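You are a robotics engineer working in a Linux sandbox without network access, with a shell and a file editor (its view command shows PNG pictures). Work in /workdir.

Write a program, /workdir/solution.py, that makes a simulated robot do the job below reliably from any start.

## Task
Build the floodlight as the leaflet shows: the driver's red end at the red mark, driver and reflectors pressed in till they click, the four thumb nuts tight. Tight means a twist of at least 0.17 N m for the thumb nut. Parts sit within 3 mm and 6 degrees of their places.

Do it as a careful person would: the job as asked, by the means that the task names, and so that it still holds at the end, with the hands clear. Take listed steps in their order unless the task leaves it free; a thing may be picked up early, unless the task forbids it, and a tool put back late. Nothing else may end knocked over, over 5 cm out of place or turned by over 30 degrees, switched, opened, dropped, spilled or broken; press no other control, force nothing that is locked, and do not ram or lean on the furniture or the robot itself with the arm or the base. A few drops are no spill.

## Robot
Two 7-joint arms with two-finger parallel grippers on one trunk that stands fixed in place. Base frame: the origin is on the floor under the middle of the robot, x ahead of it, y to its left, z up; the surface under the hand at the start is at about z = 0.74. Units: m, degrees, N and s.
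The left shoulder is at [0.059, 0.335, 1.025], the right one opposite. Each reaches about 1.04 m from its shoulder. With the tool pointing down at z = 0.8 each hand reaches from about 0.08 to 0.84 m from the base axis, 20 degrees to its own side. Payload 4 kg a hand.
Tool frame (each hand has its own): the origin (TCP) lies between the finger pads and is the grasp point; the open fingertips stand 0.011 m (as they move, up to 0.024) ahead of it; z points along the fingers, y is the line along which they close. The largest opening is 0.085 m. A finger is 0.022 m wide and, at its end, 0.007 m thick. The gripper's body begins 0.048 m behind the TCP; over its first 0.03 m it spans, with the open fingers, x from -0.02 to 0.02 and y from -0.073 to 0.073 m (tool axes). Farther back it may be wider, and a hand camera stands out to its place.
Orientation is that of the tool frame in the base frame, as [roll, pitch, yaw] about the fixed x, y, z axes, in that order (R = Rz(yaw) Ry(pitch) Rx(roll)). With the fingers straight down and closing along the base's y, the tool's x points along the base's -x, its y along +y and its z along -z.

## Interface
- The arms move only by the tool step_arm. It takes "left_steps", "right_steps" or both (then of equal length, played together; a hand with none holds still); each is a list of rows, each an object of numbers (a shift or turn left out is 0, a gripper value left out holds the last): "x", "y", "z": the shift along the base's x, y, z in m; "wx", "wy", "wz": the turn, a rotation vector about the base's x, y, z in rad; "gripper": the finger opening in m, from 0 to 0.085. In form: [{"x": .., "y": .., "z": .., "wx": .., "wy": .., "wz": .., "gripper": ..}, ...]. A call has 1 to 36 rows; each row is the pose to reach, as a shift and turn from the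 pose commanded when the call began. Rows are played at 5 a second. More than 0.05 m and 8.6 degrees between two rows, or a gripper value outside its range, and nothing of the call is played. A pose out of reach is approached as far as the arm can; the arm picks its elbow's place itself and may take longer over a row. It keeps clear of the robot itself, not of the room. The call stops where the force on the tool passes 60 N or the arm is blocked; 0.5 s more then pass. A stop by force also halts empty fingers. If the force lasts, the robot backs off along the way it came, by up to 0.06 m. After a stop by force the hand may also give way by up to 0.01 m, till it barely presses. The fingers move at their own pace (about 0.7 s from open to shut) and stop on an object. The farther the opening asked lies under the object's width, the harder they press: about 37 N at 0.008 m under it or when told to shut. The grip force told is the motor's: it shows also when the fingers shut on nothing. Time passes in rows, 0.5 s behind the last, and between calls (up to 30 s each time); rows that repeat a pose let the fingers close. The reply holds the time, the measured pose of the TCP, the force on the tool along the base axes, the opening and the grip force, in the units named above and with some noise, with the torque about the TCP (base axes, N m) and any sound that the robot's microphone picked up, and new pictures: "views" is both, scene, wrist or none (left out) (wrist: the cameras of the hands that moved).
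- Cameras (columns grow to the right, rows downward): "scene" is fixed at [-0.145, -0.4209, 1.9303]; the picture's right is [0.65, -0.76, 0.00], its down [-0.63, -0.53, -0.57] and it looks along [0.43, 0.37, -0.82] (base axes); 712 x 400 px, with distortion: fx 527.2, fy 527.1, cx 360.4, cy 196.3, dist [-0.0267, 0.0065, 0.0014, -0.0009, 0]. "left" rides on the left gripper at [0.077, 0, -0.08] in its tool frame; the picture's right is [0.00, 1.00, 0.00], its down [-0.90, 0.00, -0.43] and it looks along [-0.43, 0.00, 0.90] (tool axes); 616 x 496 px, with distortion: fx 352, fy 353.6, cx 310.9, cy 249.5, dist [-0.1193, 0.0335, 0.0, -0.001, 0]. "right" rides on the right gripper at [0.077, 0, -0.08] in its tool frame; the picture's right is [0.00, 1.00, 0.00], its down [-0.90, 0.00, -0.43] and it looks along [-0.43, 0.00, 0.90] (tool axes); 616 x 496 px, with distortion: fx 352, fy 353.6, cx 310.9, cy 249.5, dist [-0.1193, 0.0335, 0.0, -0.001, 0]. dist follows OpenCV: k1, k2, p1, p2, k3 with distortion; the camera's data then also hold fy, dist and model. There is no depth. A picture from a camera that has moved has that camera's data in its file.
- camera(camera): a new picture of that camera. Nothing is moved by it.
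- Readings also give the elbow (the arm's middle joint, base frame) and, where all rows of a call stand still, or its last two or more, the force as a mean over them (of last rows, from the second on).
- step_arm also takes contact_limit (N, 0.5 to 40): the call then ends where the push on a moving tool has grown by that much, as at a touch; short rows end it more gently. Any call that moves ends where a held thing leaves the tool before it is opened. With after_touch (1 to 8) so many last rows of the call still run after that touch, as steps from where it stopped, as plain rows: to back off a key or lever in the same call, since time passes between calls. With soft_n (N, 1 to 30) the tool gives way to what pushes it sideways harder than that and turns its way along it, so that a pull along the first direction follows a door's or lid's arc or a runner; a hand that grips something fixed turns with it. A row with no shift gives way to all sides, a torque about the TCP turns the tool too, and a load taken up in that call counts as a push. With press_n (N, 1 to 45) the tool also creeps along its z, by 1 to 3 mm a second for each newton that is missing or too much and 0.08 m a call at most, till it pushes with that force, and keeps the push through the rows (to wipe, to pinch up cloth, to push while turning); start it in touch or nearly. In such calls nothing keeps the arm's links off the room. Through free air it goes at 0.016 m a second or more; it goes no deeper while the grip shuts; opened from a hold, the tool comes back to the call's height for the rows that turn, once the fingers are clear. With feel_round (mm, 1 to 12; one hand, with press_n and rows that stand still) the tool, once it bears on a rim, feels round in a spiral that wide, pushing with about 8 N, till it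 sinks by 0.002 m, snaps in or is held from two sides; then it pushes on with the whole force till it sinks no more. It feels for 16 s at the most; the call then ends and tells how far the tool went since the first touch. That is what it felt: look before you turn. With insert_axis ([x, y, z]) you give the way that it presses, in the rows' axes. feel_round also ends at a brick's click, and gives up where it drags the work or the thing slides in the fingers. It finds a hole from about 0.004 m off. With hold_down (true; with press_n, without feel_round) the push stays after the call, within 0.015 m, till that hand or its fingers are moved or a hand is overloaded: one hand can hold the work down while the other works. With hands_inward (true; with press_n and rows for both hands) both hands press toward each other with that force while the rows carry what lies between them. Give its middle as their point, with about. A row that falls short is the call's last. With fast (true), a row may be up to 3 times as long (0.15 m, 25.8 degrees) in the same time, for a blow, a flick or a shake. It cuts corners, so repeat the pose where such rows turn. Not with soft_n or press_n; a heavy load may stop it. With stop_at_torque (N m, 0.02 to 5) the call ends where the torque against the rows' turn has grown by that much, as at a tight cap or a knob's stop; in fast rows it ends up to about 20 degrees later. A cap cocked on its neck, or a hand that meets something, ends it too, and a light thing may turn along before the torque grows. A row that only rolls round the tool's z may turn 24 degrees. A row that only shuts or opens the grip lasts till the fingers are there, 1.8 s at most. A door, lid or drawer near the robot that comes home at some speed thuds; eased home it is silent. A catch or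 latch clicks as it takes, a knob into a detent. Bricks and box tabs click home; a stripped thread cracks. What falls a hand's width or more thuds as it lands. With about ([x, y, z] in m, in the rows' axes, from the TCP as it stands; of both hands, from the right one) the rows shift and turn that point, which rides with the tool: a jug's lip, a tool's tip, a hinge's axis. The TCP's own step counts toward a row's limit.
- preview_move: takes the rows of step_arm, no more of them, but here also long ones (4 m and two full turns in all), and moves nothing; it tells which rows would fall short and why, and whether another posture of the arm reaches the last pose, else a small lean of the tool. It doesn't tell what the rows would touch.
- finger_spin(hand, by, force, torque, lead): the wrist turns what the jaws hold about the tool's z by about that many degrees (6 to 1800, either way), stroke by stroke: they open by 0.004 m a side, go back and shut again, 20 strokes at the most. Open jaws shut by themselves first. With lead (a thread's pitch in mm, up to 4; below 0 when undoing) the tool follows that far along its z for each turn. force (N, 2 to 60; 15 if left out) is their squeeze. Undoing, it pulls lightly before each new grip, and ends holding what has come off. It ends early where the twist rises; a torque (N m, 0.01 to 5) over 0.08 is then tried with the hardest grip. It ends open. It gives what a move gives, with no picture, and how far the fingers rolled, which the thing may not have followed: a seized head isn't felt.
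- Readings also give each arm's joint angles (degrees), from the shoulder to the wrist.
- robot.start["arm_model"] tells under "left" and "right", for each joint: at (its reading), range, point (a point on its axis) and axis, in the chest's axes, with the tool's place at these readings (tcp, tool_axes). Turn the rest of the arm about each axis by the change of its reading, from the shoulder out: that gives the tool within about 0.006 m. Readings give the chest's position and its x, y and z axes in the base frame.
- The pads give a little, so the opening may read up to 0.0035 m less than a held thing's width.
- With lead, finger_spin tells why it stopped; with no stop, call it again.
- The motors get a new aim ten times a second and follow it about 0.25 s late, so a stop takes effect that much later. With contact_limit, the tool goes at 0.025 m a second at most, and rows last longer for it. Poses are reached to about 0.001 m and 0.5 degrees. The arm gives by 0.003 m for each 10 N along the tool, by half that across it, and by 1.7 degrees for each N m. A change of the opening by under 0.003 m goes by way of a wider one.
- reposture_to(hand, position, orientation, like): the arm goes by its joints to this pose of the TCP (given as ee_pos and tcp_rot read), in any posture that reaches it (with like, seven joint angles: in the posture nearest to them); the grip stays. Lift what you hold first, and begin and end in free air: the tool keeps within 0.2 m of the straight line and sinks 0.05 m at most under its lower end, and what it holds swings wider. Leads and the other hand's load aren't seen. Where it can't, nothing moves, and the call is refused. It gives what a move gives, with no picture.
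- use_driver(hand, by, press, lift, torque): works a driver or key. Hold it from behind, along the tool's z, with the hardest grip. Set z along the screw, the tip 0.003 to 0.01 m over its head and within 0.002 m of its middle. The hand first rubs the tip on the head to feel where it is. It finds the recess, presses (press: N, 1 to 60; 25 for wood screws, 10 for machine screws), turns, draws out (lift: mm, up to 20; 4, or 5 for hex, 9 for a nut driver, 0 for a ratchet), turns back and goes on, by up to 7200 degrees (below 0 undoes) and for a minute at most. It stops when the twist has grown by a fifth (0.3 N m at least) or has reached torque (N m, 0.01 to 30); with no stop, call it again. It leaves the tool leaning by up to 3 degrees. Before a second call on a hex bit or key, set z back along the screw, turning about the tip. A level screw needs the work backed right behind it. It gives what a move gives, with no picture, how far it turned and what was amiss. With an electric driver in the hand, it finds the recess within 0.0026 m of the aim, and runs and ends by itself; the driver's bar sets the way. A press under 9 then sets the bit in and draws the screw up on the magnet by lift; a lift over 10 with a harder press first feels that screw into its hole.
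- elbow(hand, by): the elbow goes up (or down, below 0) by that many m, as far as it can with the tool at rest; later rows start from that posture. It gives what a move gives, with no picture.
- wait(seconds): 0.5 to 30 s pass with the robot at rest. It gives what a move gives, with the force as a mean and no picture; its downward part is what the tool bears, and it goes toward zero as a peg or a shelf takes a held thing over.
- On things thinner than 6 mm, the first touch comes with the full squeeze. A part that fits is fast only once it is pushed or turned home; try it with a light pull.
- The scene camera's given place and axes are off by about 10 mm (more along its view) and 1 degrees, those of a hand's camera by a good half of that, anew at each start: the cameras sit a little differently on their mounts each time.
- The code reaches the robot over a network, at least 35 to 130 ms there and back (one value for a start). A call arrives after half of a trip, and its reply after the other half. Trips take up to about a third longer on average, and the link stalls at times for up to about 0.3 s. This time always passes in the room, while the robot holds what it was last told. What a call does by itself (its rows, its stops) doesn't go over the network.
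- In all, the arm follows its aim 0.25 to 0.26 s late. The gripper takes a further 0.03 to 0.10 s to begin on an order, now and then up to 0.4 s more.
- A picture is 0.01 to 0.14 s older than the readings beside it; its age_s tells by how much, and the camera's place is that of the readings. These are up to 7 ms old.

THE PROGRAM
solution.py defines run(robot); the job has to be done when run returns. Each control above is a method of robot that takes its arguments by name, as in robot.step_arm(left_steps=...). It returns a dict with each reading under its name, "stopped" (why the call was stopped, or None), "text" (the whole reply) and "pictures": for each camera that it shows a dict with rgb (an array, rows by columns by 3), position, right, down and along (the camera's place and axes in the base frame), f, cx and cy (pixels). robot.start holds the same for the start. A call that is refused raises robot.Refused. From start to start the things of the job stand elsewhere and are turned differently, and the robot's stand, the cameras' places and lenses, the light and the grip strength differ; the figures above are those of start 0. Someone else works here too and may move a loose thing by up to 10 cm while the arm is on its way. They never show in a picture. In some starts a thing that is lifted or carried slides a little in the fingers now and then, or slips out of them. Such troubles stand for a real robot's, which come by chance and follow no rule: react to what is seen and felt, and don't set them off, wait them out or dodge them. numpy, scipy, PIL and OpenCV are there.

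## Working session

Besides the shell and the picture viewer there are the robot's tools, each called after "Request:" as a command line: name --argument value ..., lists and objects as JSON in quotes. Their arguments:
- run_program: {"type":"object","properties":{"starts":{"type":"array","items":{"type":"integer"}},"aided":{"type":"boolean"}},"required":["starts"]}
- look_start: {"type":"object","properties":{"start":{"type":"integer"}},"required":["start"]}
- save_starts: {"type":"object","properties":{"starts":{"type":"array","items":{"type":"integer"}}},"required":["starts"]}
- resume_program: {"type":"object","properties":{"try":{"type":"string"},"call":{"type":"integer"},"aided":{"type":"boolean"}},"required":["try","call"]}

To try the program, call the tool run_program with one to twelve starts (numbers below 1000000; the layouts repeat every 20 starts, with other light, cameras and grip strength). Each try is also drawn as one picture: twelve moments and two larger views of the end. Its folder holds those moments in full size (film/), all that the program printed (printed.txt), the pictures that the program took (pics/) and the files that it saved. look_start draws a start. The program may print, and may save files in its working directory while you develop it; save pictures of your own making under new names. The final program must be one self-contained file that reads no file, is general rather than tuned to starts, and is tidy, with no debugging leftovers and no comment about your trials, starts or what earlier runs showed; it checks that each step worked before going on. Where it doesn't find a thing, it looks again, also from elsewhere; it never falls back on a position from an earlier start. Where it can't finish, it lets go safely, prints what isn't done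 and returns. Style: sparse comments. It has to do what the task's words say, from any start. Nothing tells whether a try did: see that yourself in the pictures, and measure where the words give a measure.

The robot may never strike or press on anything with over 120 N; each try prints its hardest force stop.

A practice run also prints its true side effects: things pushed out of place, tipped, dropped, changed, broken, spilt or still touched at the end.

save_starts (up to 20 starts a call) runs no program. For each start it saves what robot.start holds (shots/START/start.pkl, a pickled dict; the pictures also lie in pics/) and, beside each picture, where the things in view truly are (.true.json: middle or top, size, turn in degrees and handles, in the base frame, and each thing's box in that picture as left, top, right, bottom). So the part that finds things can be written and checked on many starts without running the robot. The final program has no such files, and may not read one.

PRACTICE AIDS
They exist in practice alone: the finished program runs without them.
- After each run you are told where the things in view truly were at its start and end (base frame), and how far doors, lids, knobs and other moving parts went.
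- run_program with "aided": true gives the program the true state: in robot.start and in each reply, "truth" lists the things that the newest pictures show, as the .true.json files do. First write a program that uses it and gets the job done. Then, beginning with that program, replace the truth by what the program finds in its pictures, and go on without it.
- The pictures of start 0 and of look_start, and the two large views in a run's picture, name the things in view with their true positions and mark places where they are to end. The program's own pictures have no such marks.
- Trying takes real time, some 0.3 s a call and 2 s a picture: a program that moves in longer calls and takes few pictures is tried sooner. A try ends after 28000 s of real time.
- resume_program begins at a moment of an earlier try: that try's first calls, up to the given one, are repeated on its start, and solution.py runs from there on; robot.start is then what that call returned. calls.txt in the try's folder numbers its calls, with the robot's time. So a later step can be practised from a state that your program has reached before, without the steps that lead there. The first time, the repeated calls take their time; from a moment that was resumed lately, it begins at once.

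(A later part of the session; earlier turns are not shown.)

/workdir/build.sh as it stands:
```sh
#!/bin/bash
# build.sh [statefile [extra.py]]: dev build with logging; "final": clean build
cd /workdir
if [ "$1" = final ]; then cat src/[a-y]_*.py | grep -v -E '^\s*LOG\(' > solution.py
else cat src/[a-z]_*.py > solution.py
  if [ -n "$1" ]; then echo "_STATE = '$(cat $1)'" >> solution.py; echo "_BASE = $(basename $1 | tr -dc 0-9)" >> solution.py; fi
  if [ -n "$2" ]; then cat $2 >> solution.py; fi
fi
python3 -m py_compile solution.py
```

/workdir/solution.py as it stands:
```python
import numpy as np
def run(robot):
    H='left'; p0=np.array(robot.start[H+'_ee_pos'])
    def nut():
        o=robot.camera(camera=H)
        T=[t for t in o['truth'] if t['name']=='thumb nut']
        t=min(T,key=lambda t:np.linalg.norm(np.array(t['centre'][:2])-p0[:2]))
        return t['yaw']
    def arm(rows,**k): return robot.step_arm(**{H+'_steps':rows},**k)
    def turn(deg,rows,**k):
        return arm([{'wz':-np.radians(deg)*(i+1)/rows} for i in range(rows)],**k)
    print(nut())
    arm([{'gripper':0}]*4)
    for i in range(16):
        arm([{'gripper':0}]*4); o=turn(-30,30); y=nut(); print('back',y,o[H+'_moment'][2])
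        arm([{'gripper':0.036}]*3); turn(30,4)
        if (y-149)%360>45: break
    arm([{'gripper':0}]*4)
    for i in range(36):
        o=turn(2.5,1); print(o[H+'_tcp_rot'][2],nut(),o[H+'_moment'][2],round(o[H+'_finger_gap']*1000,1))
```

```bash
cd /workdir && sed -n 331,641p src/g_job.py; cat src/z_log.py
```

```text
                tool = leaned(upright, lean) @ at(aside * MM, 0, depth * MM - fingertip(step.width))
                if apply(tool, hand)[:, 2].min() < thing.foot + 0.6 * MM:
                    continue
                end_lean, cost = best_lean(inv(tool) @ part)
                end = leaned(DOWN, end_lean)
                drop = Thing(shape, end @ inv(tool) @ part).foot - apply(end, hand)[:, 2].min()
                cost += (1.5 / min(depth, 11 - abs(aside)) + max(0, drop + MM) / 0.008 + abs(along) / 0.01
                         + 2 * abs(slant) + self.risk(step, thing, tool))
                for arm in self.arms:
                    yield cost + self.strain(arm, tool, step.opening, [thing]), arm, tool, part


class Builder(Bench):
    """Works through the leaflet."""

    # ---- picking and setting down

    def fetch(self, step, seat, things):
        """Grips one of the things with a hand that can take it to the seat, laying it ready first if need be."""
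        things = [t for t in things if beside(self.housing, t.middle) < 0] or things
        for _ in range(7):
            cost, arm, thing, bound_for = self.assign(step, seat, things)
            if cost < np.inf:
                self.use(arm)
                self.look_closely(step, thing, self.plan_grip(step, bound_for, thing))
                hold = self.plan_grip(step, bound_for, thing)
                cost = self.pick_option(arm, step, thing, hold)[0]
            other_grips = self.awkward_grips(step, thing) if cost > 7 and not step.shape.large else ()
            other_cost, *grip = min(other_grips, key=lambda option: option[0], default=[np.inf])
            if other_cost + 5 < cost:
                LOG('  turning', grip[0].side, round(other_cost, 2), 'lean', round(tilt_of(grip[1] @ DOWN)), best_lean(inv(grip[1]) @ grip[2]), 'waist', apply(inv(grip[1]) @ grip[2], step.waist) * 1000, 'room', round(self.clearance(grip[1], step.opening, [thing]), 3))
                things = [self.lay_ready(step, seat, thing, *grip)]
            elif cost < np.inf:
                self.grasp(step, thing, thing.pose @ hold, step.hover)
                if bound_for is seat:
                    return
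                self.set_aside(step, seat)
                things = [thing]
            else:
                raise Trouble(f'the {step.shape.name} is out of reach')
        raise Trouble(f'the {step.shape.name} could not be laid ready')

    def plan_grip(self, step, seat, thing):
        cost, _, _, turn, hold = self.choose(step, seat, [thing], [self.arm])
        if cost == np.inf:
            raise Trouble(f'the {self.arm.side} hand does not reach the {thing.shape.name}')
        thing.pose = thing.pose @ at(yaw=turn)
        LOG('  grasp cost', round(cost, 2), 'wind', round(self.arm.wind(thing.pose @ hold)), 'room', round(self.clearance(thing.pose @ hold, step.opening, [thing]), 3))
        return hold

    def look_closely(self, step, thing, hold):
        """Measures the thing from above its grip and from beside that."""
        over = raised(self.aloft(level(thing.pose) @ hold), 0.25 * thing.shape.radius)
        self.travel(over, step.opening + 0.004)
        shots = [self.arm.shoot()]
        shots += self.shoot_from(raised(over, 0.02) @ at(x, y) for x, y in ((-0.06, 0), (0, 0.06), (0, -0.06), (0.04, 0)))
        others = [t for t in self.things() + self.built if t is not thing]
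        guesses = [thing.pose] + [T for seen in find(shots[-1:], thing.shape, 1, others, thing.pose) for T in leanings(seen.pose, 12)]
        share, points = best_fit(shots, thing, guesses, (4, 4, 4, 8, 8, 4), (2, 1.5, 1, 1, 0.7), others)
        if thing.shape.large:
            share, points = polish(shots, thing, others)
        LOG('  seen', round(share, 2), points, thing.pose[:3, 3] * 1000, round(yaw_of(thing.pose), 1), 'tilt', round(tilt_of(thing.pose), 1), TRUE(shots[-1], thing))
        if share < 0.5 or points < 30:
            raise Trouble(f'the {thing.shape.name} is no longer where it was')
        if tilt_of(thing.pose) < 0.06 / thing.shape.radius:
            thing.pose = level(thing.pose)

    def grasp(self, step, thing, goal, hover):
        arm, before = self.arm, goal @ at(z=-hover)
        self.travel(self.aloft(goal @ at(z=-APPROACH)), step.opening)
        if arm.play(arm.path([goal @ at(z=-APPROACH), before], 0.008), contact_limit=7):
            self.failed_grips.append(goal)
            raise Trouble(f'the hand met something over the {thing.shape.name}')
        arm.settle(before, 0.6 * MM)
        seen = Thing(thing.shape, None)
        share, _ = best_fit([arm.shoot()], seen, [thing.pose], (2, 2, 2, 2, 2, 1), (2, 1.5, 1, 0.7))
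        LOG('  before', round(share, 2), twist(inv(thing.pose) @ seen.pose) * 1000)
        if share < 0.35 or apart(seen.pose, thing.pose) > 0.0035:
            raise Trouble(f'the {thing.shape.name} is no longer between the fingers')
        self.failed_grips.append(goal)
        if arm.feel(goal, 5, 2 * MM):
            if norm(arm.pose[:3, 3] - goal[:3, 3]) > 0.003:
                raise Trouble(f'the fingers met something beside the {thing.shape.name}')
            goal = arm.pose @ at(z=-MM - fingertip(step.width) + fingertip(step.opening))
        arm.settle(goal, 0.4 * MM)
        if thing.shape.large:
            self.origins.setdefault(thing.shape, thing.pose)
        self.held, self.in_hand, arm.clicked = thing, inv(arm.pose) @ thing.pose, False
        arm.grip(step.width - 0.012)
        LOG('  gap', arm.gap, arm.squeeze, arm.force)
        if not -0.005 < arm.gap - step.width < 0.003:
            self.held = None
            raise Trouble(f'the fingers did not close on the {thing.shape.name}')
        self.failed_grips.pop()

    def lay_ready(self, step, seat, thing, arm, tool, where):
        """Takes a part into the open; a quarter turn is a grip leaning one way, let go leaning the other."""
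        thing.pose = where
        self.use(arm)
        self.grasp(step, thing, tool, APPROACH)
        self.set_aside(step, seat)
        self.loose.remove(thing)
        score, thing = self.examine(step.shape, [np.r_[thing.middle[:2], TABLE + 0.003]])
        if score < 0.7:
            raise Trouble(f'the {step.shape.name} is not where it was set down')
        self.loose.append(thing)
        return thing

    def set_aside(self, step, seat):
        if not self.lift(0.02):
            raise Trouble(f'the {step.shape.name} does not come free')
        self.set_down(step, seat)

    def lift(self, height):
        """Draws the held part up with a light pull; tells whether it came."""
        return not self.arm.feel(raised(self.arm.pose, height), 7, 1.5 * MM)

    def set_down(self, step, seat):
        """Puts the held part on the nearest free spot from which a hand can take it to the seat."""
        arm, thing = self.arm, self.held
        spots = self.ground.free_spots(thing.shape.radius, [t for t in self.things() + self.uneven if t is not thing])
        options = [(3, self.origins[thing.shape])] if thing.shape in self.origins else []
        lean, _ = best_lean(self.in_hand)
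        for spot in sorted(spots, key=lambda p: norm(p - arm.pose[:3, 3])):
            if arm.margin(at(*spot) @ step.holds[0]) < 0.02:
                continue
            for wind in (120, 60, 180, 240) if thing.shape.turns or abs(lean) > 20 else (120,):
                there = Thing(thing.shape, leaned(arm.facing(*spot, wind), lean) @ self.in_hand)
                there.pose = at(*(spot - there.middle)[:2], TABLE + 0.006 - there.foot) @ there.pose
                cost = self.strain(arm, there.pose @ inv(self.in_hand), step.opening, ())
                later = Thing(thing.shape, at(*spot[:2], TABLE + 0.006, yaw_of(there.pose)))
                options.append((cost + self.choose(step, seat, [later], self.arms)[0], there.pose))
            if min(cost for cost, _ in options) < 1.5 or sum(cost < np.inf for cost, _ in options) > 40:
                break
        cost, thing.pose = min(options, key=lambda option: option[0], default=(np.inf, thing.pose))
        if cost == np.inf:
            raise Trouble(f'there is no free spot for the {thing.shape.name}')
        goal = thing.pose @ inv(self.in_hand)
        LOG('  set down', round(cost, 2), thing.pose[:3, 3] * 1000)
        self.travel(self.aloft(goal))
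        if not arm.feel(raised(goal, 0.025), 5, 0.008):
            arm.feel(raised(goal, -0.04), 4, 2 * MM)
        thing.pose = arm.pose @ self.in_hand
        self.let_go(0.016)

    def let_go(self, wider=0.009):
        arm = self.arm
        if arm.holding:
            arm.grip(arm.gap + wider)
        self.held = None
        arm.move(raised(arm.pose, 0.02), step=0.006)
        arm.move(self.aloft(raised(arm.pose, 0.04)), step=0.015)

    # ---- fitting

    def line_up(self, step, seat, aside):
        """Brings the held part just over its seat and lowers it till it touches."""
        arm = self.arm
        self.track_held(arm.shoot())
        self.travel(self.aloft(raised(self.housing.pose @ seat @ inv(self.in_hand), 0.05)))
        for height in (0.012, 0.003, 0.003):
            shot = arm.shoot()
            self.track_held(shot)
            if not self.track_housing([shot]) and height > 0.01:
                raise Trouble('the housing is no longer where it was')
            goal = self.housing.pose @ seat @ inv(self.in_hand) @ at(aside)
            arm.settle(raised(goal, step.entry + height), 0.08 * height)
        arm.feel(raised(goal, -0.002), 4)

    def press_home(self, step, seat):
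        """Presses the held part in, feeling round if it catches; tells whether it went home."""
        arm, force = self.arm, 13 if step.clicks else 5
        for more, options in ((0, {}), (5, {'feel_round': 3})):
            arm.press(force + more, **options)
            shot, home = arm.shoot(), step.clicks and arm.clicked
            if not home:
                self.track_held(shot)
            dragged = shot.tool @ self.in_hand @ inv(seat)
            self.track_housing([shot], [at(*dragged[:2, 3], self.housing.pose[2, 3], yaw_of(dragged))] if options else [])
            LOG('  pressed', more, twist(inv(self.housing.pose @ seat) @ shot.tool @ self.in_hand) * 1000, arm.force, arm.clicked)
            home = home or (not step.clicks and self.sits(self.held, seat, 0.003))
            if home:
                break
        arm.press(1)
        return home or (step.clicks and arm.clicked)

    def start_thread(self):
        """Turns the held nut a little on its stud; a light pull tells whether the thread took."""
        self.arm.press(3)
        self.arm.turn(30, 4, press_n=3)
        self.arm.press(1)
        took = self.arm.feel(raised(self.arm.pose, 0.006), 4, 0.5 * MM)
        LOG('  thread', took)
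        return took

    def tighten(self, step, seat):
        """Runs the held nut down its stud, then gives it a firm last turn."""
        arm, nut, self.held = self.arm, self.held, None
        for spins in range(10):
            snug = arm.spin(1800, RUN_UP_TORQUE)
            shot = arm.shoot()
            self.track_housing([shot])
            home = self.housing.pose @ seat
            home = home @ at(yaw=yaw_of(arm.pose) - yaw_of(home))
            share, _ = best_fit([shot], nut, [raised(home, h * MM) for h in (0, 3, 6)], (0.5, 2, 3, 1, 1, 1), (2, 1.5, 1, 0.7))
            LOG('  spun', snug, round(share, 2), twist(inv(home) @ nut.pose) * 1000, twist(inv(home @ step.holds[0]) @ arm.pose) * 1000, TRUE(shot, nut))
            if share < 0.4:
                raise Trouble('the thumb nut is not on its stud')
            arm.settle(raised(home @ step.holds[0], MM), 0.3 * MM)
            if (snug or spins > 2) and arm.turn_firmly(FINAL_TORQUE) > TIGHT + 0.01:
                return
        raise Trouble('the thumb nut does not get tight')

    def install(self, step, seat, things):
        self.fetch(step, seat, things)
        thing = self.held
        for aside in (0, 0, 0, None) if step.shape.turns else (0, -2.5 * MM, 2.5 * MM, None):
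            if not self.lift(0.02):
                if self.sits(thing, seat, step.entry + 0.003):
                    break
                raise Trouble(f'the {thing.shape.name} does not come free')
            if aside is None:
                raise Trouble(f'the {thing.shape.name} does not go into its seat')
            way = seat @ at(yaw=self.place_option(self.arm, step, seat, inv(self.in_hand))[1])
            self.line_up(step, way, aside)
            if self.start_thread() if step.shape is NUT else self.press_home(step, way):
                break
        if step.shape is NUT:
            self.tighten(step, seat)
        return thing

    def inspect(self, thing, seat):
        """Looks whether the part that was just let go sits where it should."""
        shots, here = [self.arm.shoot()], self.arm.pose
        for x, y in ((-0.05, 0), (0, 0.05), (0, -0.05), (None, None)):
            self.track_housing(shots)
            share, points = best_fit(shots, thing, [self.housing.pose @ seat], (2, 2, 2, 2, 2, 2), (2, 1.5, 1, 0.7), self.things())
            LOG('  seated', round(share, 2), points, twist(inv(self.housing.pose @ seat) @ thing.pose) * 1000, TRUE(shots[-1], thing))
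            if share > 0.55 and points > 25 and self.sits(thing, seat):
                return
            if x is not None:
                shots += self.shoot_from([raised(here, 0.02) @ at(x, y)])
        raise Trouble(f'the {thing.shape.name} is not seen in its seat')

    def free_hand(self, step, seat):
        """After a mishap: sets down what the hand still holds and takes it clear."""
        self.arm.wait()
        if self.held and self.arm.holding and not self.arm.clicked and self.lift(0.025):
            return self.set_down(step, seat)
        self.let_go()

    def fit(self, step, seat):
        """Builds one part in; after each mishap it looks the bench over and starts afresh."""
        installed = False
        for attempt in range(8):
            try:
                if attempt:
                    self.free_hand(step, seat)
                    self.look_again(step, attempt - 1)
                things = [t for t in self.loose if t.shape is step.shape]
                if not things:
                    raise Trouble(f'no {step.shape.name} is to be seen')
                thing = min(things, key=lambda t: apart(t.pose, self.housing.pose @ seat))
                latched = step.clicks and apart(thing.pose, self.housing.pose @ seat) < 0.005
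                if not (installed and (latched or self.sits(thing, seat))):
                    installed = False
                    thing, installed = self.install(step, seat, things), True
                    self.let_go()
                    self.inspect(thing, seat)
                break
            except (Trouble, self.robot.Refused) as trouble:
                print(f'Looking again: {trouble}.')
                installed = installed or bool(self.held and self.arm.clicked)
        else:
            raise Trouble(f'the {step.shape.name} could not be fitted')
        thing.seat = level(inv(self.housing.pose) @ thing.pose)
        thing.seat[2, 3] = seat[2, 3]
        self.loose.remove(thing)
        self.built.append(thing)
        self.housing.shape = joined(self.housing.shape, thing.shape, thing.seat)

    def open_seats(self):
        return [(step, seat) for step in STEPS for seat in step.seats
                if not any(t.shape is step.shape and apart(t.seat, seat) < 0.01 for t in self.built)]

    def build(self):
        self.survey()
        for step, seat in self.open_seats():
            if step.shape is CUP:
                module = min((t for t in self.built if t.shape is MODULE), key=lambda t: apart(t.seat, seat))
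                seat = at(*module.seat[:2, 3], seat[2, 3])
            self.fit(step, seat)

    def withdraw(self):
        """Lowers what is still held onto whatever is under it and takes the hand away."""
        if self.held:
            self.arm.feel(raised(self.arm.pose, TABLE - self.arm.pose[2, 3]), 3, 2 * MM)
        if self.arm and self.ground:
            self.let_go()
            self.travel(self.arm.rest, OPEN)


def run(robot):
    builder = Builder(robot)
    for stage in (builder.build, builder.withdraw):
        try:
            stage()
        except (Trouble, robot.Refused) as trouble:
            print(f'Stopped: {trouble}.')
    missing = [step.shape.name for step, _ in builder.open_seats()]
    print('Not done: ' + ', '.join(missing) + '.' if missing else 'The floodlight is built.')


import pickle as _pk
_N = [0]
_shoot = Arm.shoot
def _logged_shoot(self, tag='s'):
    o = self.robot.camera(camera=self.side)
    d = dict(o['pictures'][self.side]); d['truth'] = o.get('truth'); d['read'] = {self.side + '_finger_gap': self.gap}
    d['side'] = self.side; d['mount'] = self.mount; d['err'] = self.mount_error
    _N[0] += 1
    e = dict(d); e['rgb'] = cv2.imencode('.png', d['rgb'])[1]
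    _pk.dump(e, open(f'v{_N[0]:03d}_{self.side}.pkl', 'wb'))
    s = Shot(d, self); s.n = _N[0]; s.truth = d['truth']
    return s
Arm.shoot = _logged_shoot
np.set_printoptions(suppress=True, linewidth=170, precision=1)
_LOGF = open('log.txt', 'w')
_print = print
def LOG(*a):
    if a[0] is not None: _print(*a, file=_LOGF, flush=True)
def print(*a, **k):
    _print(*a, **k)
    if not k: LOG(*a)
def EXTRA(reply):
    if not reply: return ''
    return [l for l in reply['text'].split('\n') if not l.startswith(('t:', 'left_', 'right_', 'chest')) and 'joints allow' not in l]
_NAMES = {'housing': 'floodlight housing', 'LED module': 'led module', 'seal frame': 'seal frame', 'cover': 'glazed cover', 'driver': 'led driver', 'reflector': 'reflector cup', 'thumb nut': 'thumb nut'}
def TRUE(shot, thing):
    T = [t for t in shot.truth or [] if t['name'] == _NAMES[thing.shape.name]]
    if not T: return ''
    t = min(T, key=lambda t: norm(t['centre'][:2] - thing.pose[:2, 3]))
    return 'true err', (apply(thing.pose, (0, 0, t['size'][2] / 2)) - t['centre']) * 1000, t['yaw'], t['tilt'], t['foot_top_z']
class _Counted:
    def __init__(s, r): s._r = r; s.start = r.start; s.Refused = r.Refused; s.n = 0; s.f = open('calls_full.txt', 'w')
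    def __getattr__(s, k):
        def call(**kw):
            o = getattr(s._r, k)(**kw); s.n += 1
            if k != 'camera':
                h = kw.get('hand') or ('left' if 'left_steps' in kw else 'right')
                print(s.n, o['t'], k, h, {a: (len(b) if a.endswith('steps') else b) for a, b in kw.items()}, *[o[h + '_' + x] for x in ('ee_pos', 'tcp_rot', 'ft_force', 'moment', 'finger_gap', 'gripper_force', 'joint angles')], o['stopped'], EXTRA(o), file=s.f, flush=True)
                if (o['stopped'] and 'as was asked' not in o['stopped']) or 'reach' in o['text'] or 'heard' in o['text']: LOG('  !!', s.n, o['stopped'], EXTRA(o))
                if k == 'finger_spin' and 'fingers rolled' not in o: LOG('KEYS', list(o))
            return o
        return call
_STATE = None
def CALLS(b):
    import base64, zlib
    names = {id(v): k for k, v in globals().items() if isinstance(v, Shape)}
    pack = lambda L: [(names[id(t.shape)], t.pose) for t in L]
    st = dict(arms=[(a.mount, a.mount_error) for a in b.arms], balance=[a.balance for a in b.arms], bias=[a.bias for a in b.arms], H=b.housing.pose, loose=pack(b.loose), built=[(names[id(t.shape)], t.seat) for t in b.built],
              boards=pack(b.ground.boards), uneven=pack(b.uneven), blemishes=b.blemishes,
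              ground={k: np.array(v).astype(np.float16) for k, v in b.ground.__dict__.items() if k != 'boards'})
    open(f'state{b.robot.n}.txt', 'w').write(base64.b64encode(zlib.compress(_pk.dumps(st))).decode())
    return f'call {b.robot.n}'
def _restore(b):
    import base64, zlib
    st = _pk.loads(zlib.decompress(base64.b64decode(_STATE)))
    unpack = lambda k: [Thing(globals()[n], p) for n, p in st.get(k, [])]
    for a, (m, e) in zip(b.arms, st['arms']): a.mount, a.mount_error = m, e
    for a, w in zip(b.arms, st.get('balance', [])): a.balance = w
    for a, w in zip(b.arms, st.get('bias', [])): a.bias = w; a.read(b.robot.start)
    b.housing = Thing(HOUSING, st['H']); b.loose = unpack('loose'); b.uneven = unpack('uneven'); b.blemishes = st.get('blemishes', [])
    for n, seat in st['built']:
        t = Thing(globals()[n], st['H'] @ seat); t.seat = seat; b.built.append(t); b.housing.shape = joined(b.housing.shape, t.shape, seat)
    b.ground = Ground.__new__(Ground); b.ground.__dict__ = {k: v.astype(float) for k, v in st['ground'].items()}
    b.ground.boards = unpack('boards'); b.ground.top = b.ground.top > 0
_run = run
def run(robot):
    r = _Counted(robot)
    if _STATE:
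        Builder.survey = _restore
        r.n = _BASE
        r.start = dict(r.start, pictures={s: r.camera(camera=s)['pictures'][s] for s in ('left', 'right')})
    _run(r)
```

```bash
cd /workdir && ./build.sh runs/024_start55/state289.txt && tail -30 runs/024_start55/log.txt | cut -c1-220; sed -n 285,292p runs/024_start55/calls.txt | cut -c1-200
```

```text
  gap 0.0398 38.5 [-0.2 -0.1  0.2]
  set down 0.65 [320.   92.1 766. ]
  examined [323.7  92.1 753. ] [103, 104, 105, 106, 107] 0.91 (90, array([323.3,  90.7, 759. ]), '')
LED module left inf call 315
  turning left 1.3 lean 40 (np.float64(50.044369699774855), 0) waist [-8.   0.  18.5] room 0.008
  before 0.46 [-0.3  0.  -0.3  0.9 -8.8  4.8]
  gap 0.0402 38.6 [ 0.  -1.6  1.5]
  set down 0.65 [340.  92. 746.]
  !! 328 None ["left hand out of reach, approached as far as the arm can: row 6 (row 6: the arm would meet the robot's body; short by 0.004 m and 0.0 degrees)"]
Looking again: the left arm fell short of a pose.
  set down 0.2 [324.  92. 746.]
  tight way -0.103
  !! 331 None ["left hand out of reach, approached as far as the arm can: row 8 (row 8: the arm would meet the robot's body; short by 0.009 m and 0.0 degrees)"]
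Looking again: the left arm fell short of a pose.
  !! 333 None ["left hand out of reach, approached as far as the arm can: row 10 (row 10: the arm would meet the robot's body; short by 0.003 m and 0.0 degrees)"]
Looking again: the left arm fell short of a pose.
  !! 335 None ["left hand out of reach, approached as far as the arm can: row 3 (row 3: the arm would meet the robot's body; short by 0.003 m and 0.0 degrees)"]
Looking again: the left arm fell short of a pose.
  !! 337 None ["left hand out of reach, approached as far as the arm can: row 3 (row 3: the arm would meet the robot's body; short by 0.003 m and 0.0 degrees)"]
Looking again: the left arm fell short of a pose.
  !! 339 None ["left hand out of reach, approached as far as the arm can: row 3 (row 3: the arm would meet the robot's body; short by 0.003 m and 0.0 degrees)"]
Looking again: the left arm fell short of a pose.
  !! 341 None ["left hand out of reach, approached as far as the arm can: row 3 (row 3: the arm would meet the robot's body; short by 0.003 m and 0.0 degrees)"]
Looking again: the left arm fell short of a pose.
  !! 343 None ["left hand out of reach, approached as far as the arm can: row 3 (row 3: the arm would meet the robot's body; short by 0.003 m and 0.0 degrees)"]
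Looking again: the left arm fell short of a pose.
Stopped: the LED module could not be fitted.
  !! 346 None ["left hand out of reach, approached as far as the arm can: row 26 (row 26: the arm would meet the robot's body; short by 0.003 m and 0.0 degrees)"]
Stopped: the left arm fell short of a pose.
Not done: LED module, reflector, reflector, reflector, seal frame, cover, thumb nut, thumb nut, thumb nut, thumb nut.
285 803.2 s step_arm
286 804.6 s step_arm
287 806.8 s step_arm
288 808.8 s step_arm
289 808.9 s camera
290 813.6 s step_arm
291 816.6 s step_arm
292 817.8 s step_arm
```

Request:
resume_program --try "024_start55" --call 289

```text
start 55: the program ran to its end; ended at 2519 s after 523 calls; force stops 0; side effects: none; picture: runs/027_start55/film.png
truly, at the start (base frame, m): floodlight housing middle [0.507, 0.034, 0.772], turned -175.0 degrees; led module middle [0.496, -0.136, 0.759], turned -91.0 degrees; led module middle [0.495, -0.208, 0.759], turned -91.0 degrees; led module middle [0.493, -0.28, 0.759], turned -91.0 degrees; seal frame middle [0.384, 0.323, 0.76], turned -85.0 degrees; glazed cover middle [0.548, 0.337, 0.778], turned -85.0 degrees; led driver middle [0.587, -0.178, 0.758], turned -74.0 degrees; reflector cup middle [0.71, -0.215, 0.749], turned -11.0 degrees; reflector cup middle [0.453, -0.431, 0.749], turned -25.0 degrees; reflector cup middle [0.423, -0.362, 0.749], turned 11.0 degrees; thumb nut middle [0.398, -0.136, 0.754], turned -144.0 degrees; thumb nut middle [0.347, -0.178, 0.754], turned 89.0 degrees; thumb nut middle [0.386, -0.239, 0.754], turned -75.0 degrees; thumb nut middle [0.356, -0.414, 0.748], turned -125.0 degrees; address label middle [0.595, -0.495, 0.815], turned -90.0 degrees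; floodlight leaflet middle [0.772, 0.091, 0.873], turned -97.0 degrees
truly, at the end (base frame, m): floodlight housing middle [0.507, 0.033, 0.772], turned -175.0 degrees; led module middle [0.553, 0.073, 0.763], turned 5.0 degrees; led module middle [0.454, 0.065, 0.763], turned 5.0 degrees; led module middle [0.503, 0.068, 0.763], turned 5.0 degrees; seal frame middle [0.506, 0.046, 0.788], turned -175.0 degrees; glazed cover middle [0.506, 0.046, 0.811], turned -175.0 degrees; led driver middle [0.509, 0.011, 0.77], turned -175.0 degrees; reflector cup middle [0.454, 0.065, 0.776], turned 137.0 degrees; reflector cup middle [0.553, 0.073, 0.776], turned 110.0 degrees; reflector cup middle [0.503, 0.068, 0.776], turned 141.0 degrees; thumb nut middle [0.414, 0.1, 0.805], turned -102.0 degrees; thumb nut middle [0.596, -0.006, 0.805], turned 100.0 degrees; thumb nut middle [0.586, 0.115, 0.805], turned -33.0 degrees; thumb nut middle [0.425, -0.022, 0.805], turned -70.0 degrees; address label middle [0.595, -0.495, 0.815], turned -90.0 degrees; label feeder middle [0.621, -0.495, 0.777], turned -90.0 degrees
Looking again: the thumb nut is no longer between the fingers.
The floodlight is built.
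```

```bash
cd /workdir; head -40 runs/027_start55/log.txt | cut -c1-200; grep -n -B8 -A10 "Looking again" runs/027_start55/log.txt | cut -c1-200; grep twists runs/027_start55/log.txt
```

```text
LED module left inf call 291
  turning left 6.52 lean 32 (np.float64(57.69866759743457), 3.5) waist [ 8. -0. 22.] room 0.039
  before 0.93 [-0.   0.8  0.2 -7.9  2.9 -1.9]
  gap 0.04 38.8 [ 0.  -0.7  0.9]
  set down 0.58 [324.9  95.9 766. ]
  examined [323.8  92.2 753. ] [2, 3, 4, 5, 6] 0.8 (89, array([324.3,  92.6, 758.9]), '')
LED module left inf call 314
  turning left 0.67 lean 32 (np.float64(57.34713402749629), 0) waist [-8.  -0.  18.5] room 0.024
  before 0.92 [-0.1  0.3 -1.2 14.6  0.8  1.7]
  gap 0.04 38.9 [-0.2 -1.1  0.8]
  set down 0.5 [324.  92. 746.]
  examined [324.3  92.3 753. ] [8, 9, 10, 11, 12] 1.09 (0, array([324.6,  93. , 743.2]), '')
LED module right 0.32 call 337
  grasp cost 0.32 wind 71 room 0.039
   cand LED module 0.85 14 [324.   94.4 740.5] 1.0 112 0.0 True
  seen 1.0 224 [324.   94.2 740.4] -13.1 tilt 0.7 
  grasp cost 0.32 wind 72 room 0.041
  before 1.0 [ 0.3  0.  -0.7  2.4 -4.2  1.1]
  gap 0.0399 38.4 [-0.3  0.1  0.9]
     stage 0.97 [-0.2  0.3 -0.5 -0.1  0.7 -3.4]
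  held 16 0.97 [-0.2  0.3 -0.5 -0.1  0.7 -3.4] 
     stage 0.99 [ 0.1  0.  -0.2  0.9 -2.  -3.2]
  held 17 0.99 [ 0.1  0.  -0.2  0.9 -2.  -3.2] 
  housing 0.85 395 [-0.1  0.1 -0.  -0.   0.1 -0.3]
     stage 0.94 [ 0.   0.  -0.   0.8 -2.1  1.2]
  held 18 0.94 [ 0.   0.  -0.   0.8 -2.1  1.2] 
  housing 0.84 374 [ 0.  -0.1 -0.   0.1  0.3  0.9]
     stage 0.9 [ 0.1  0.  -0.1  0.5 -1.1 -0.1]
  held 19 0.9 [ 0.1  0.  -0.1  0.5 -1.1 -0.1] 
  housing 0.83 369 [-0.1 -0.2  0.1  0.   0.1 -0.7]
     stage 0.8 [ 0.1  0.  -0.1  0.3 -0.8  0.4]
  held 20 0.8 [ 0.1  0.  -0.1  0.3 -0.8  0.4] 
  housing 0.66 274 [ 0.2  0.3 -0.1  0.1  0.3  1. ]
  pressed 0 [ 0.6  0.2 -0.   0.1 -3.6  3.2] [-1.4 -1.2  3.4] False
  housing 0.85 492 [-0.1  0.2 -0.1  0.  -0.  -1. ]
  seated 0.96 108 [-0.4  0.  -0.3  6.9 10.4  4.5] 
reflector right 0.22 call 373
  grasp cost 0.22 wind 121 room 0.013
   cand reflector 1.18 23 [ 452.1 -430.4  739.3] 1.0 72 1.0 True
  seen 1.0 144 [ 452.  -430.4  739.5] -135.0 tilt 0.2 
226-  housing 0.68 509 [-0.1  0.2 -0.1 -0.1 -0.  -0.2]
227-  seated 0.86 65 [ -0.1   0.   -0.2   6.9 -10.3   0. ] 
228-thumb nut right 0.01 call 655
229-  grasp cost 0.01 wind 121 room 0.024
230-   cand thumb nut 1.25 90 [ 397.9 -134.9  748.2] 0.99 75 0.83 True
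231-  seen 0.93 142 [ 397.8 -135.   745.9] -90.0 tilt 0.4 
232-  grasp cost 0.01 wind 121 room 0.024
233-  before 0.05 [-0.3  0.7 -0.3 -8.5  0.8  0. ]
234:Looking again: the thumb nut is no longer between the fingers.
235-   cand housing 0.74 100 [505.3  46.3 739.7] 0.83 840 0.79 True
236-  housing 0.77 3311 [ 0.1 -0.7 -0.5  0.2 -0.2 -0.9]
237-   cand thumb nut 1.22 93 [ 347.  -176.5  747. ] 0.93 71 0.79 True
238-   cand thumb nut 1.18 96 [ 412.8 -190.6  745.3] 0.92 70 0.88 True
239-stock [('hou', 505, 47, 739), ('thu', 347, -176, 747), ('thu', 413, -191, 745)] 2
240-  doubtful [] oddments [[0.3, -0.82], [0.3, -0.19], [0.31, 0.3], [0.35, -0.14], [0.52, -0.82], [0.55, -0.57], [0.56, -0.82], [0.62, -0.83], [0.73, -0.57], [0.79, -0.15], [0.78, -0.65], [0.97, -0.2
241-thumb nut right 0.01 call 694
242-  grasp cost 0.01 wind 121 room 0.023
243-   cand thumb nut 1.21 105 [ 346.9 -177.1  747.2] 0.96 73 0.83 True
244-  seen 0.91 138 [ 347.6 -176.8  746.1] -90.0 tilt 2.3 
  twists [0.1, 0.2, 0.26, 0.36, 0.35] 39.0
  twists [0.09, 0.14, 0.26, 0.22, 0.38, 0.35] 38.5
  twists [0.23, 0.29, 0.38, 0.26] 38.7
  twists [0.15, 0.07, 0.1, 0.1, 0.19, 0.35, 0.27, 0.15, 0.23, 0.47] 38.6
```

View /workdir/runs/027_start55/film.png

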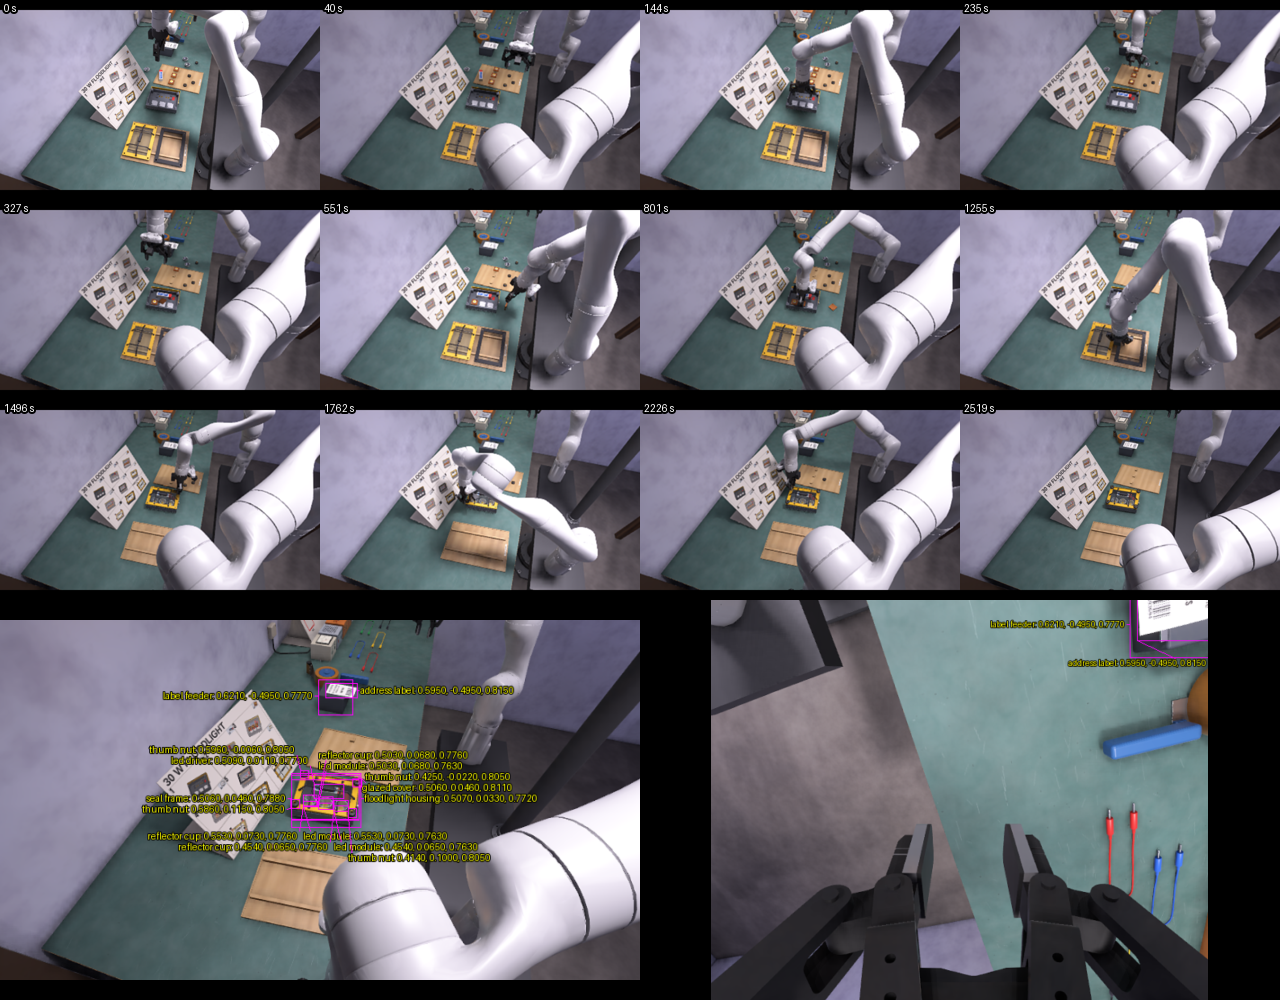

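```bash
cd /workdir; cp -r src tmp/src_027; cat src/a_geometry.py src/b_shapes.py
```

```text
"""Builds the floodlight: driver, LED modules, reflectors, seal, cover, thumb nuts.

Things are located by fitting their edges to the hand cameras' pictures.
Poses are 4x4 matrices; lengths are in m, except in the shape drawings (mm).
"""
import copy
import itertools
import re

import cv2
import numpy as np
from scipy import fft, ndimage, optimize
from scipy.spatial.transform import Rotation

MM = 1e-3
TABLE = 0.74
OPEN = 0.085
DOWN = np.diag([-1.0, 1.0, -1.0, 1.0])
inv, norm = np.linalg.inv, np.linalg.norm


# ---------------------------------------------------------------- geometry

def pose(xyz=(0, 0, 0), rotvec=(0, 0, 0)):
    T = np.eye(4)
    T[:3, :3] = Rotation.from_rotvec(rotvec).as_matrix()
    T[:3, 3] = xyz
    return T


def at(x=0.0, y=0.0, z=0.0, yaw=0.0):
    return pose((x, y, z), (0, 0, np.radians(yaw)))


def apply(T, points):
    return np.asarray(points) @ T[:3, :3].T + T[:3, 3]


def rotvec(T):
    return Rotation.from_matrix(T[:3, :3]).as_rotvec()


def twist(T):
    return np.r_[T[:3, 3], rotvec(T)]


def yaw_of(T):
    return np.degrees(np.arctan2(-T[0, 1], T[1, 1]))


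def tilt_of(T):
    return np.degrees(np.arccos(np.clip(T[2, 2], -1, 1)))


def level(T):
    return at(*T[:3, 3], yaw_of(T))


def wrap(angle, period=360.0):
    return (angle + period / 2) % period - period / 2


def apart(A, B):
    return norm(A[:2, 3] - B[:2, 3])


def unit(v):
    return v / np.maximum(norm(v, axis=-1, keepdims=True), 1e-12)


def blocked(eye, points, boxes, slack=1.5 * MM):
    """Tells for each point whether one of the boxes lies between it and the eye."""
    if not len(boxes):
        return np.zeros(len(points), bool)
    way = unit(eye - points)[:, None] + 1e-9
    a, b = (boxes[:, 0] - points[:, None]) / way, (boxes[:, 1] - points[:, None]) / way
    enter, leave = np.minimum(a, b).max(2), np.maximum(a, b).min(2)
    return ((leave > np.maximum(enter, slack)) & (enter < norm(eye - points, axis=1)[:, None])).any(1)


# ---------------------------------------------------------------- shapes (mm)

# An edge's tone weighs R, G, B so that the sum rises toward the inside of its outline.
ANY, LIGHT, DARK = (0, 0, 0), (0.58, 0.58, 0.58), (-0.58, -0.58, -0.58)
RED, BLUE, YELLOW = (1, -0.6, -0.4), (-1, -0.3, 0.6), (0.6, 0.5, -1)


def edge(points, tangents, tone, bulge=0.0, ridge=False):
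    rest = np.tile([*tone, bulge * MM, ridge, 0], (len(points), 1))
    return np.c_[points * MM, np.broadcast_to(tangents, points.shape), rest]


def line(a, b, tone=ANY, step=3.0, bulge=0.0):
    a, b = np.array(a, float), np.array(b, float)
    length = norm(b - a)
    s = np.linspace(1.5, length - 1.5, max(2, round(length / step)))
    return edge(a + np.outer(s, unit(b - a)), unit(b - a), tone, bulge)


def outline(corners, z, tone=ANY, step=3.0):
    return np.vstack([line((*a, z), (*b, z), tone, step) for a, b in zip(corners, corners[1:] + corners[:1])])


def rect(x, y, z, w, h, tone=ANY, step=3.0):
    return outline([(x + i * w / 2, y + j * h / 2) for i, j in ((-1, -1), (1, -1), (1, 1), (-1, 1))], z, tone, step)


def ring(x, y, z, r, tone=ANY, count=24, ridge=False, arc=(0, 360)):
    a = np.radians(np.interp(np.arange(count) + 0.5, (0, count), arc))
    c, s = np.cos(a), np.sin(a)
    return edge(np.c_[x + r * c, y + r * s, z + 0 * a], np.c_[-s, c, 0 * a], tone, ridge=ridge)


def rod(a, b, r, tone=ANY, step=1.5):
    return np.vstack([line(a, b, tone, step, r), line(b, a, tone, step, r)])


def cage(w, d, h):
    posts = [line((i * w / 2, j * d / 2, 0), (i * w / 2, j * d / 2, h)) for i, j in CORNERS]
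    return np.vstack([rect(0, 0, 0, w, d), rect(0, 0, h, w, d), *posts])


def slab(edges, thickness):
    """Marks a top outline as a plate's: where its side shows, the lower edge counts instead."""
    edges[:, 11] = thickness * MM
    return edges


def flipped(edges):
    edges[:, 3:6] *= -1
    return edges


def box(x, y, w, h, z0, z1):
    return [(x - w / 2, y - h / 2, z0), (x + w / 2, y + h / 2, z1)]


class Shape:
    """Edges, sight-blocking boxes and colours of a part; the origin is the middle of its underside.

    turns: how many ways round it fits (0 if round). lies: its usual height over the table.
    bulk: further boxes that the hand has to keep off.
    """

    def __init__(self, name, size, edges, boxes=(), paint=(), turns=0, lies=0, bulk=()):
        self.name, self.size, self.turns, self.lies = name, np.array(size) * MM, turns, lies * MM
        self.paint = [(colour, rows[:, :3]) for colour, rows in paint]
        self.edges = np.vstack(edges)
        self.boxes, self.bulk = (np.array(b, float).reshape(-1, 2, 3) * MM for b in (boxes, bulk))
        self.radius = norm(self.size[:2]) / 2 if turns else self.size[0] / 2
        self.large, self.fallen, self.rests = self.radius > 0.06, self, [at()]

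    def may_lie(self, tilts, ways=(0,), **looks):
        """Adds the poses that it may take after a fall, and how it looks when overturned."""
        if looks:
            self.fallen = Shape(self.name, self.size / MM, **looks)
        for tilt, way in itertools.product(tilts, ways):
            T = pose(rotvec=(0, np.radians(tilt), 0)) @ at(z=-self.size[2] / 2, yaw=way)
            self.rests.append(at(z=-apply(T, self.fallen.edges[:, :3])[:, 2].min()) @ T)


def hull_points(shape):
    if not shape.turns:
        return shape.fallen.edges[shape.fallen.edges[:, 9] == 0, :3][::3]
    return np.array(list(itertools.product((-0.5, 0, 0.5), (-0.5, 0, 0.5), (0, 1)))) * shape.size


CORNERS = ((1, 1), (-1, -1), (-1, 1), (1, -1))
STUDS = [(86 * i, 61 * j) for i, j in CORNERS]
PADS = [(x, -22) for x in (-50, 0, 50)]
FLOOR, RIM, STUD_TOP, CRADLE_Y = 17.5, 45.5, 63.5, 36.0


def frame_boxes(height):
    return ([box(0, 61 * s, 190, 18, 0, height) for s in (-1, 1)]
            + [box(86 * s, 0, 18, 140, 0, height) for s in (-1, 1)])


def round_boxes(d, z0, z1):
    return [box(0, 0, d * a, d * b, z0, z1) for a, b in ((1, 0.4), (0.87, 0.68), (0.68, 0.87), (0.4, 1))]


HOUSING = Shape(
    'housing', (190, 140, RIM),
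    [rect(0, 0, RIM, 189.5, 139.5, step=4),
     outline([(91.5, -52.5), (91.5, 52.5), (77.5, 52.5), (77.5, 66.5), (-77.5, 66.5), (-77.5, 52.5), (-91.5, 52.5),
              (-91.5, -52.5), (-77.5, -52.5), (-77.5, -66.5), (77.5, -66.5), (77.5, -52.5)], RIM, DARK, 4),
     rect(62.5, CRADLE_Y, FLOOR + 0.6, 15.2, 28.2, RED, 2),
     *[rect(x, y, FLOOR + 0.3, 38, 38, LIGHT) for x, y in PADS],
     *[rect(x, CRADLE_Y, FLOOR + 0.3, 8, 12) for x in (-30, -15, 15, 30)],
     *[rod((x, y, RIM + 4), (x, y, STUD_TOP), 2.9) for x, y in STUDS]],
    [*[box(0, 68.25 * s, 190, 3.5, 0, RIM) for s in (-1, 1)],
     *[box(93.25 * s, 0, 3.5, 140, 0, RIM) for s in (-1, 1)],
     *[box(86.25 * i, 61.25 * j, 17.5, 17.5, 0, RIM) for i, j in CORNERS],
     *[box(50 * s, CRADLE_Y, 4, 32, FLOOR, FLOOR + 10) for s in (-1, 1)]],
    [('red', rect(63.5, CRADLE_Y, FLOOR, 7, 20)), ('grey', rect(0, 0, RIM, 180, 130, step=10))], 1, 0,
    [box(0, 0, 190, 140, 0, FLOOR), box(0, 84, 206, 28, 0, 40), *[box(99 * s, 28, 8, 84, 0, 40) for s in (-1, 1)],
     *[box(x, y, 6, 6, 0, STUD_TOP) for x, y in STUDS],
     *[box(x + 14.5 * s, y + 14.5 * s, 5, 5, 0, FLOOR + 9) for x, y in PADS for s in (-1, 1)]])
DRIVER = Shape(
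    'driver', (96, 26, 24),
    [rect(-9, 0, 24, 66, 19.8, BLUE), rect(40, 0, 23.4, 16, 26, RED, 2), rect(-8, 0, 23.4, 80, 25.8)],
    [box(0, 0, 96, 26, 0, 24)], [('blue', rect(-9, 0, 24, 61, 16)), ('red', rect(40, 0, 24, 8, 16))], 1, 4)
MODULE = Shape(
    'LED module', (40, 40, 8),
    [slab(rect(0, 0, 8, 40, 40), 8), ring(0, 0, 11, 8.25, YELLOW, 32),
     *[ring(14.5 * s, 14.5 * s, 7.9, 2.7, DARK, 14) for s in (-1, 1)]],
    [box(0, 0, 40, 40, 0, 8)], [('yellow', ring(0, 0, 11, 5)), ('warm', ring(0, 0, 8, 15))], 2, 14)
CUP = Shape(
    'reflector', (42, 42, 19),
    [ring(0, 0, 19, 20.4, LIGHT, 72, ridge=True), ring(0, 0, 3, 10.8, count=16)],
    round_boxes(38, 14, 18), [('grey', ring(0, 0, 17, 17))], 0, 3)
HELD_CUP = Shape(  # what the hand's own camera shows of it
    'reflector', (42, 42, 19),
    [ring(0, 0, z, r, count=count, arc=arc) for z, r, count, arc in (
        (19, 19, 22, (135, 225)), (19, 20.55, 22, (-60, 60)), (0, 13.05, 12, (145, 215)),
        (1.5, 10.85, 28, (-110, 110)), (15, 21, 8, (110, 145)), (15, 21, 8, (215, 250)))])
NUT = Shape(
    'thumb nut', (25, 25, 16),
    [ring(0, 0, 16, 5, YELLOW), ring(0, 0, 15.8, 3.4, DARK, 16), ring(0, 0, 15, 12.15, count=36)],
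    round_boxes(23, 4, 14), [('brass', ring(0, 0, 16, 4.2)), ('dark', ring(0, 0, 16, 9.5))], 0, 3)
SEAL = Shape(
    'seal frame', (190, 140, 5),
    [slab(rect(0, 0, 5, 190, 140, step=4), 5), slab(flipped(rect(0, 0, 5, 154, 104, step=4)), 5),
     *[ring(x, y, 5, 3.75, count=14) for x, y in STUDS]],
    frame_boxes(5), [('dark', rect(0, 0, 5, 172, 122, step=8)), ('ground', rect(0, 0, 5, 130, 80, step=8))], 2, 18)
COVER = Shape(
    'cover', (190, 140, 6),
    [slab(rect(0, 0, 6, 189.6, 139.6, step=4), 6), flipped(rect(0, 0, 5.8, 154, 104, YELLOW, 4)),
     *[ring(x, y, 6, 3.7, DARK, 14) for x, y in STUDS], slab(rect(0, 0, 40, 46, 14), 9)],
    frame_boxes(6), [('yellow', rect(0, 0, 6, 172, 122, step=8))], 2, 16,
    [box(0, 0, 180, 10, 0, 32), box(0, 0, 90, 130, 0, 28), box(0, 0, 46, 14, 0, 41)])
BOARD = Shape(
    'board', (330, 220, 10), [slab(rect(0, 0, 10, 330, 220, RED, 8), 10)],
    [box(0, 108 * s, 330, 4, 0, 10) for s in (-1, 1)] + [box(163 * s, 0, 4, 220, 0, 10) for s in (-1, 1)],
    [('wood', rect(0, 0, 6, 310, 200, step=16)), ('green', rect(0, 0, 0, 350, 240, step=16))], 2)

DRIVER.may_lie(
    (90, 180, 270), (90,), boxes=[box(0, 0, 96, 26, 0, 23.4)],
    edges=[cage(96, 26, 23.4), rect(-9, 0, 24, 66, 19.8, BLUE),
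           *[line((32, 13 * i, 11.7 + 11.7 * j), (32, 13 * j, 11.7 - 11.7 * i)) for i, j in CORNERS]],
    paint=[(colour, np.vstack([line((a, y, z), (b, y, z)) for y, z in ((13, 12), (-13, 12), (5, 0), (-5, 0))]))
           for colour, a, b in (('red', 33, 47), ('grey', -45, 29))])
DRIVER.may_lie((20, 160), (0, 90, 180, 270))
MODULE.may_lie(
    (22, 162), (0, 45, 90, 135), boxes=[box(0, 0, 40, 40, 0, 8)],
    edges=[cage(40, 40, 8), ring(0, 0, 11, 8.25, YELLOW),
           *[ring(14.5 * s, 14.5 * s, z, 2.7, count=12) for s in (-1, 1) for z in (0, 8)]],
    paint=[('tawny', np.vstack([ring(0, 0, 0, 5), rect(0, 0, 4, 40, 40, step=8)])),
           ('tawny', np.vstack([ring(0, 0, 0, 9.5), ring(0, 0, 8, 15)]))])
MODULE.may_lie((90, 180), (0, 90))
CUP.may_lie(
    (25, 62, 100, 155, 180), boxes=round_boxes(24, 0.3, 7) + round_boxes(31, 7, 13) + round_boxes(38, 13, 18.7),
    edges=[ring(0, 0, 19, 20.5, count=48), ring(0, 0, 15, 21), ring(0, 0, 0, 13.3, count=32), ring(0, 0, 0.3, 10.7)],
    paint=[('grey', np.vstack([ring(0, 0, 19, 16), ring(0, 0, 8, 17), ring(0, 0, 15, 21)]))])
NUT.may_lie(
    (25, 90, 155, 180), boxes=round_boxes(13.5, 0.2, 4.5) + round_boxes(22.5, 4.7, 15.7),
    edges=[ring(0, 0, 15.3, 12), ring(0, 0, 4.5, 12.1), ring(0, 0, 4.4, 7.5), ring(0, 0, 0, 7.5), ring(0, 0, 0, 3.4, count=12),
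           ring(0, 0, 16, 5, count=12), rod((0, 0, 4.5), (0, 0, 15), 12.3, step=1), rod((0, 0, 0), (0, 0, 4.5), 7.5)],
    paint=[('tawny', np.vstack([ring(0, 0, 0, 5.5), ring(0, 0, 2.2, 7.5)])),
           ('dark', np.vstack([ring(0, 0, z, r) for z, r in ((4.6, 10), (8, 12), (12, 12), (16, 9))]))])
```

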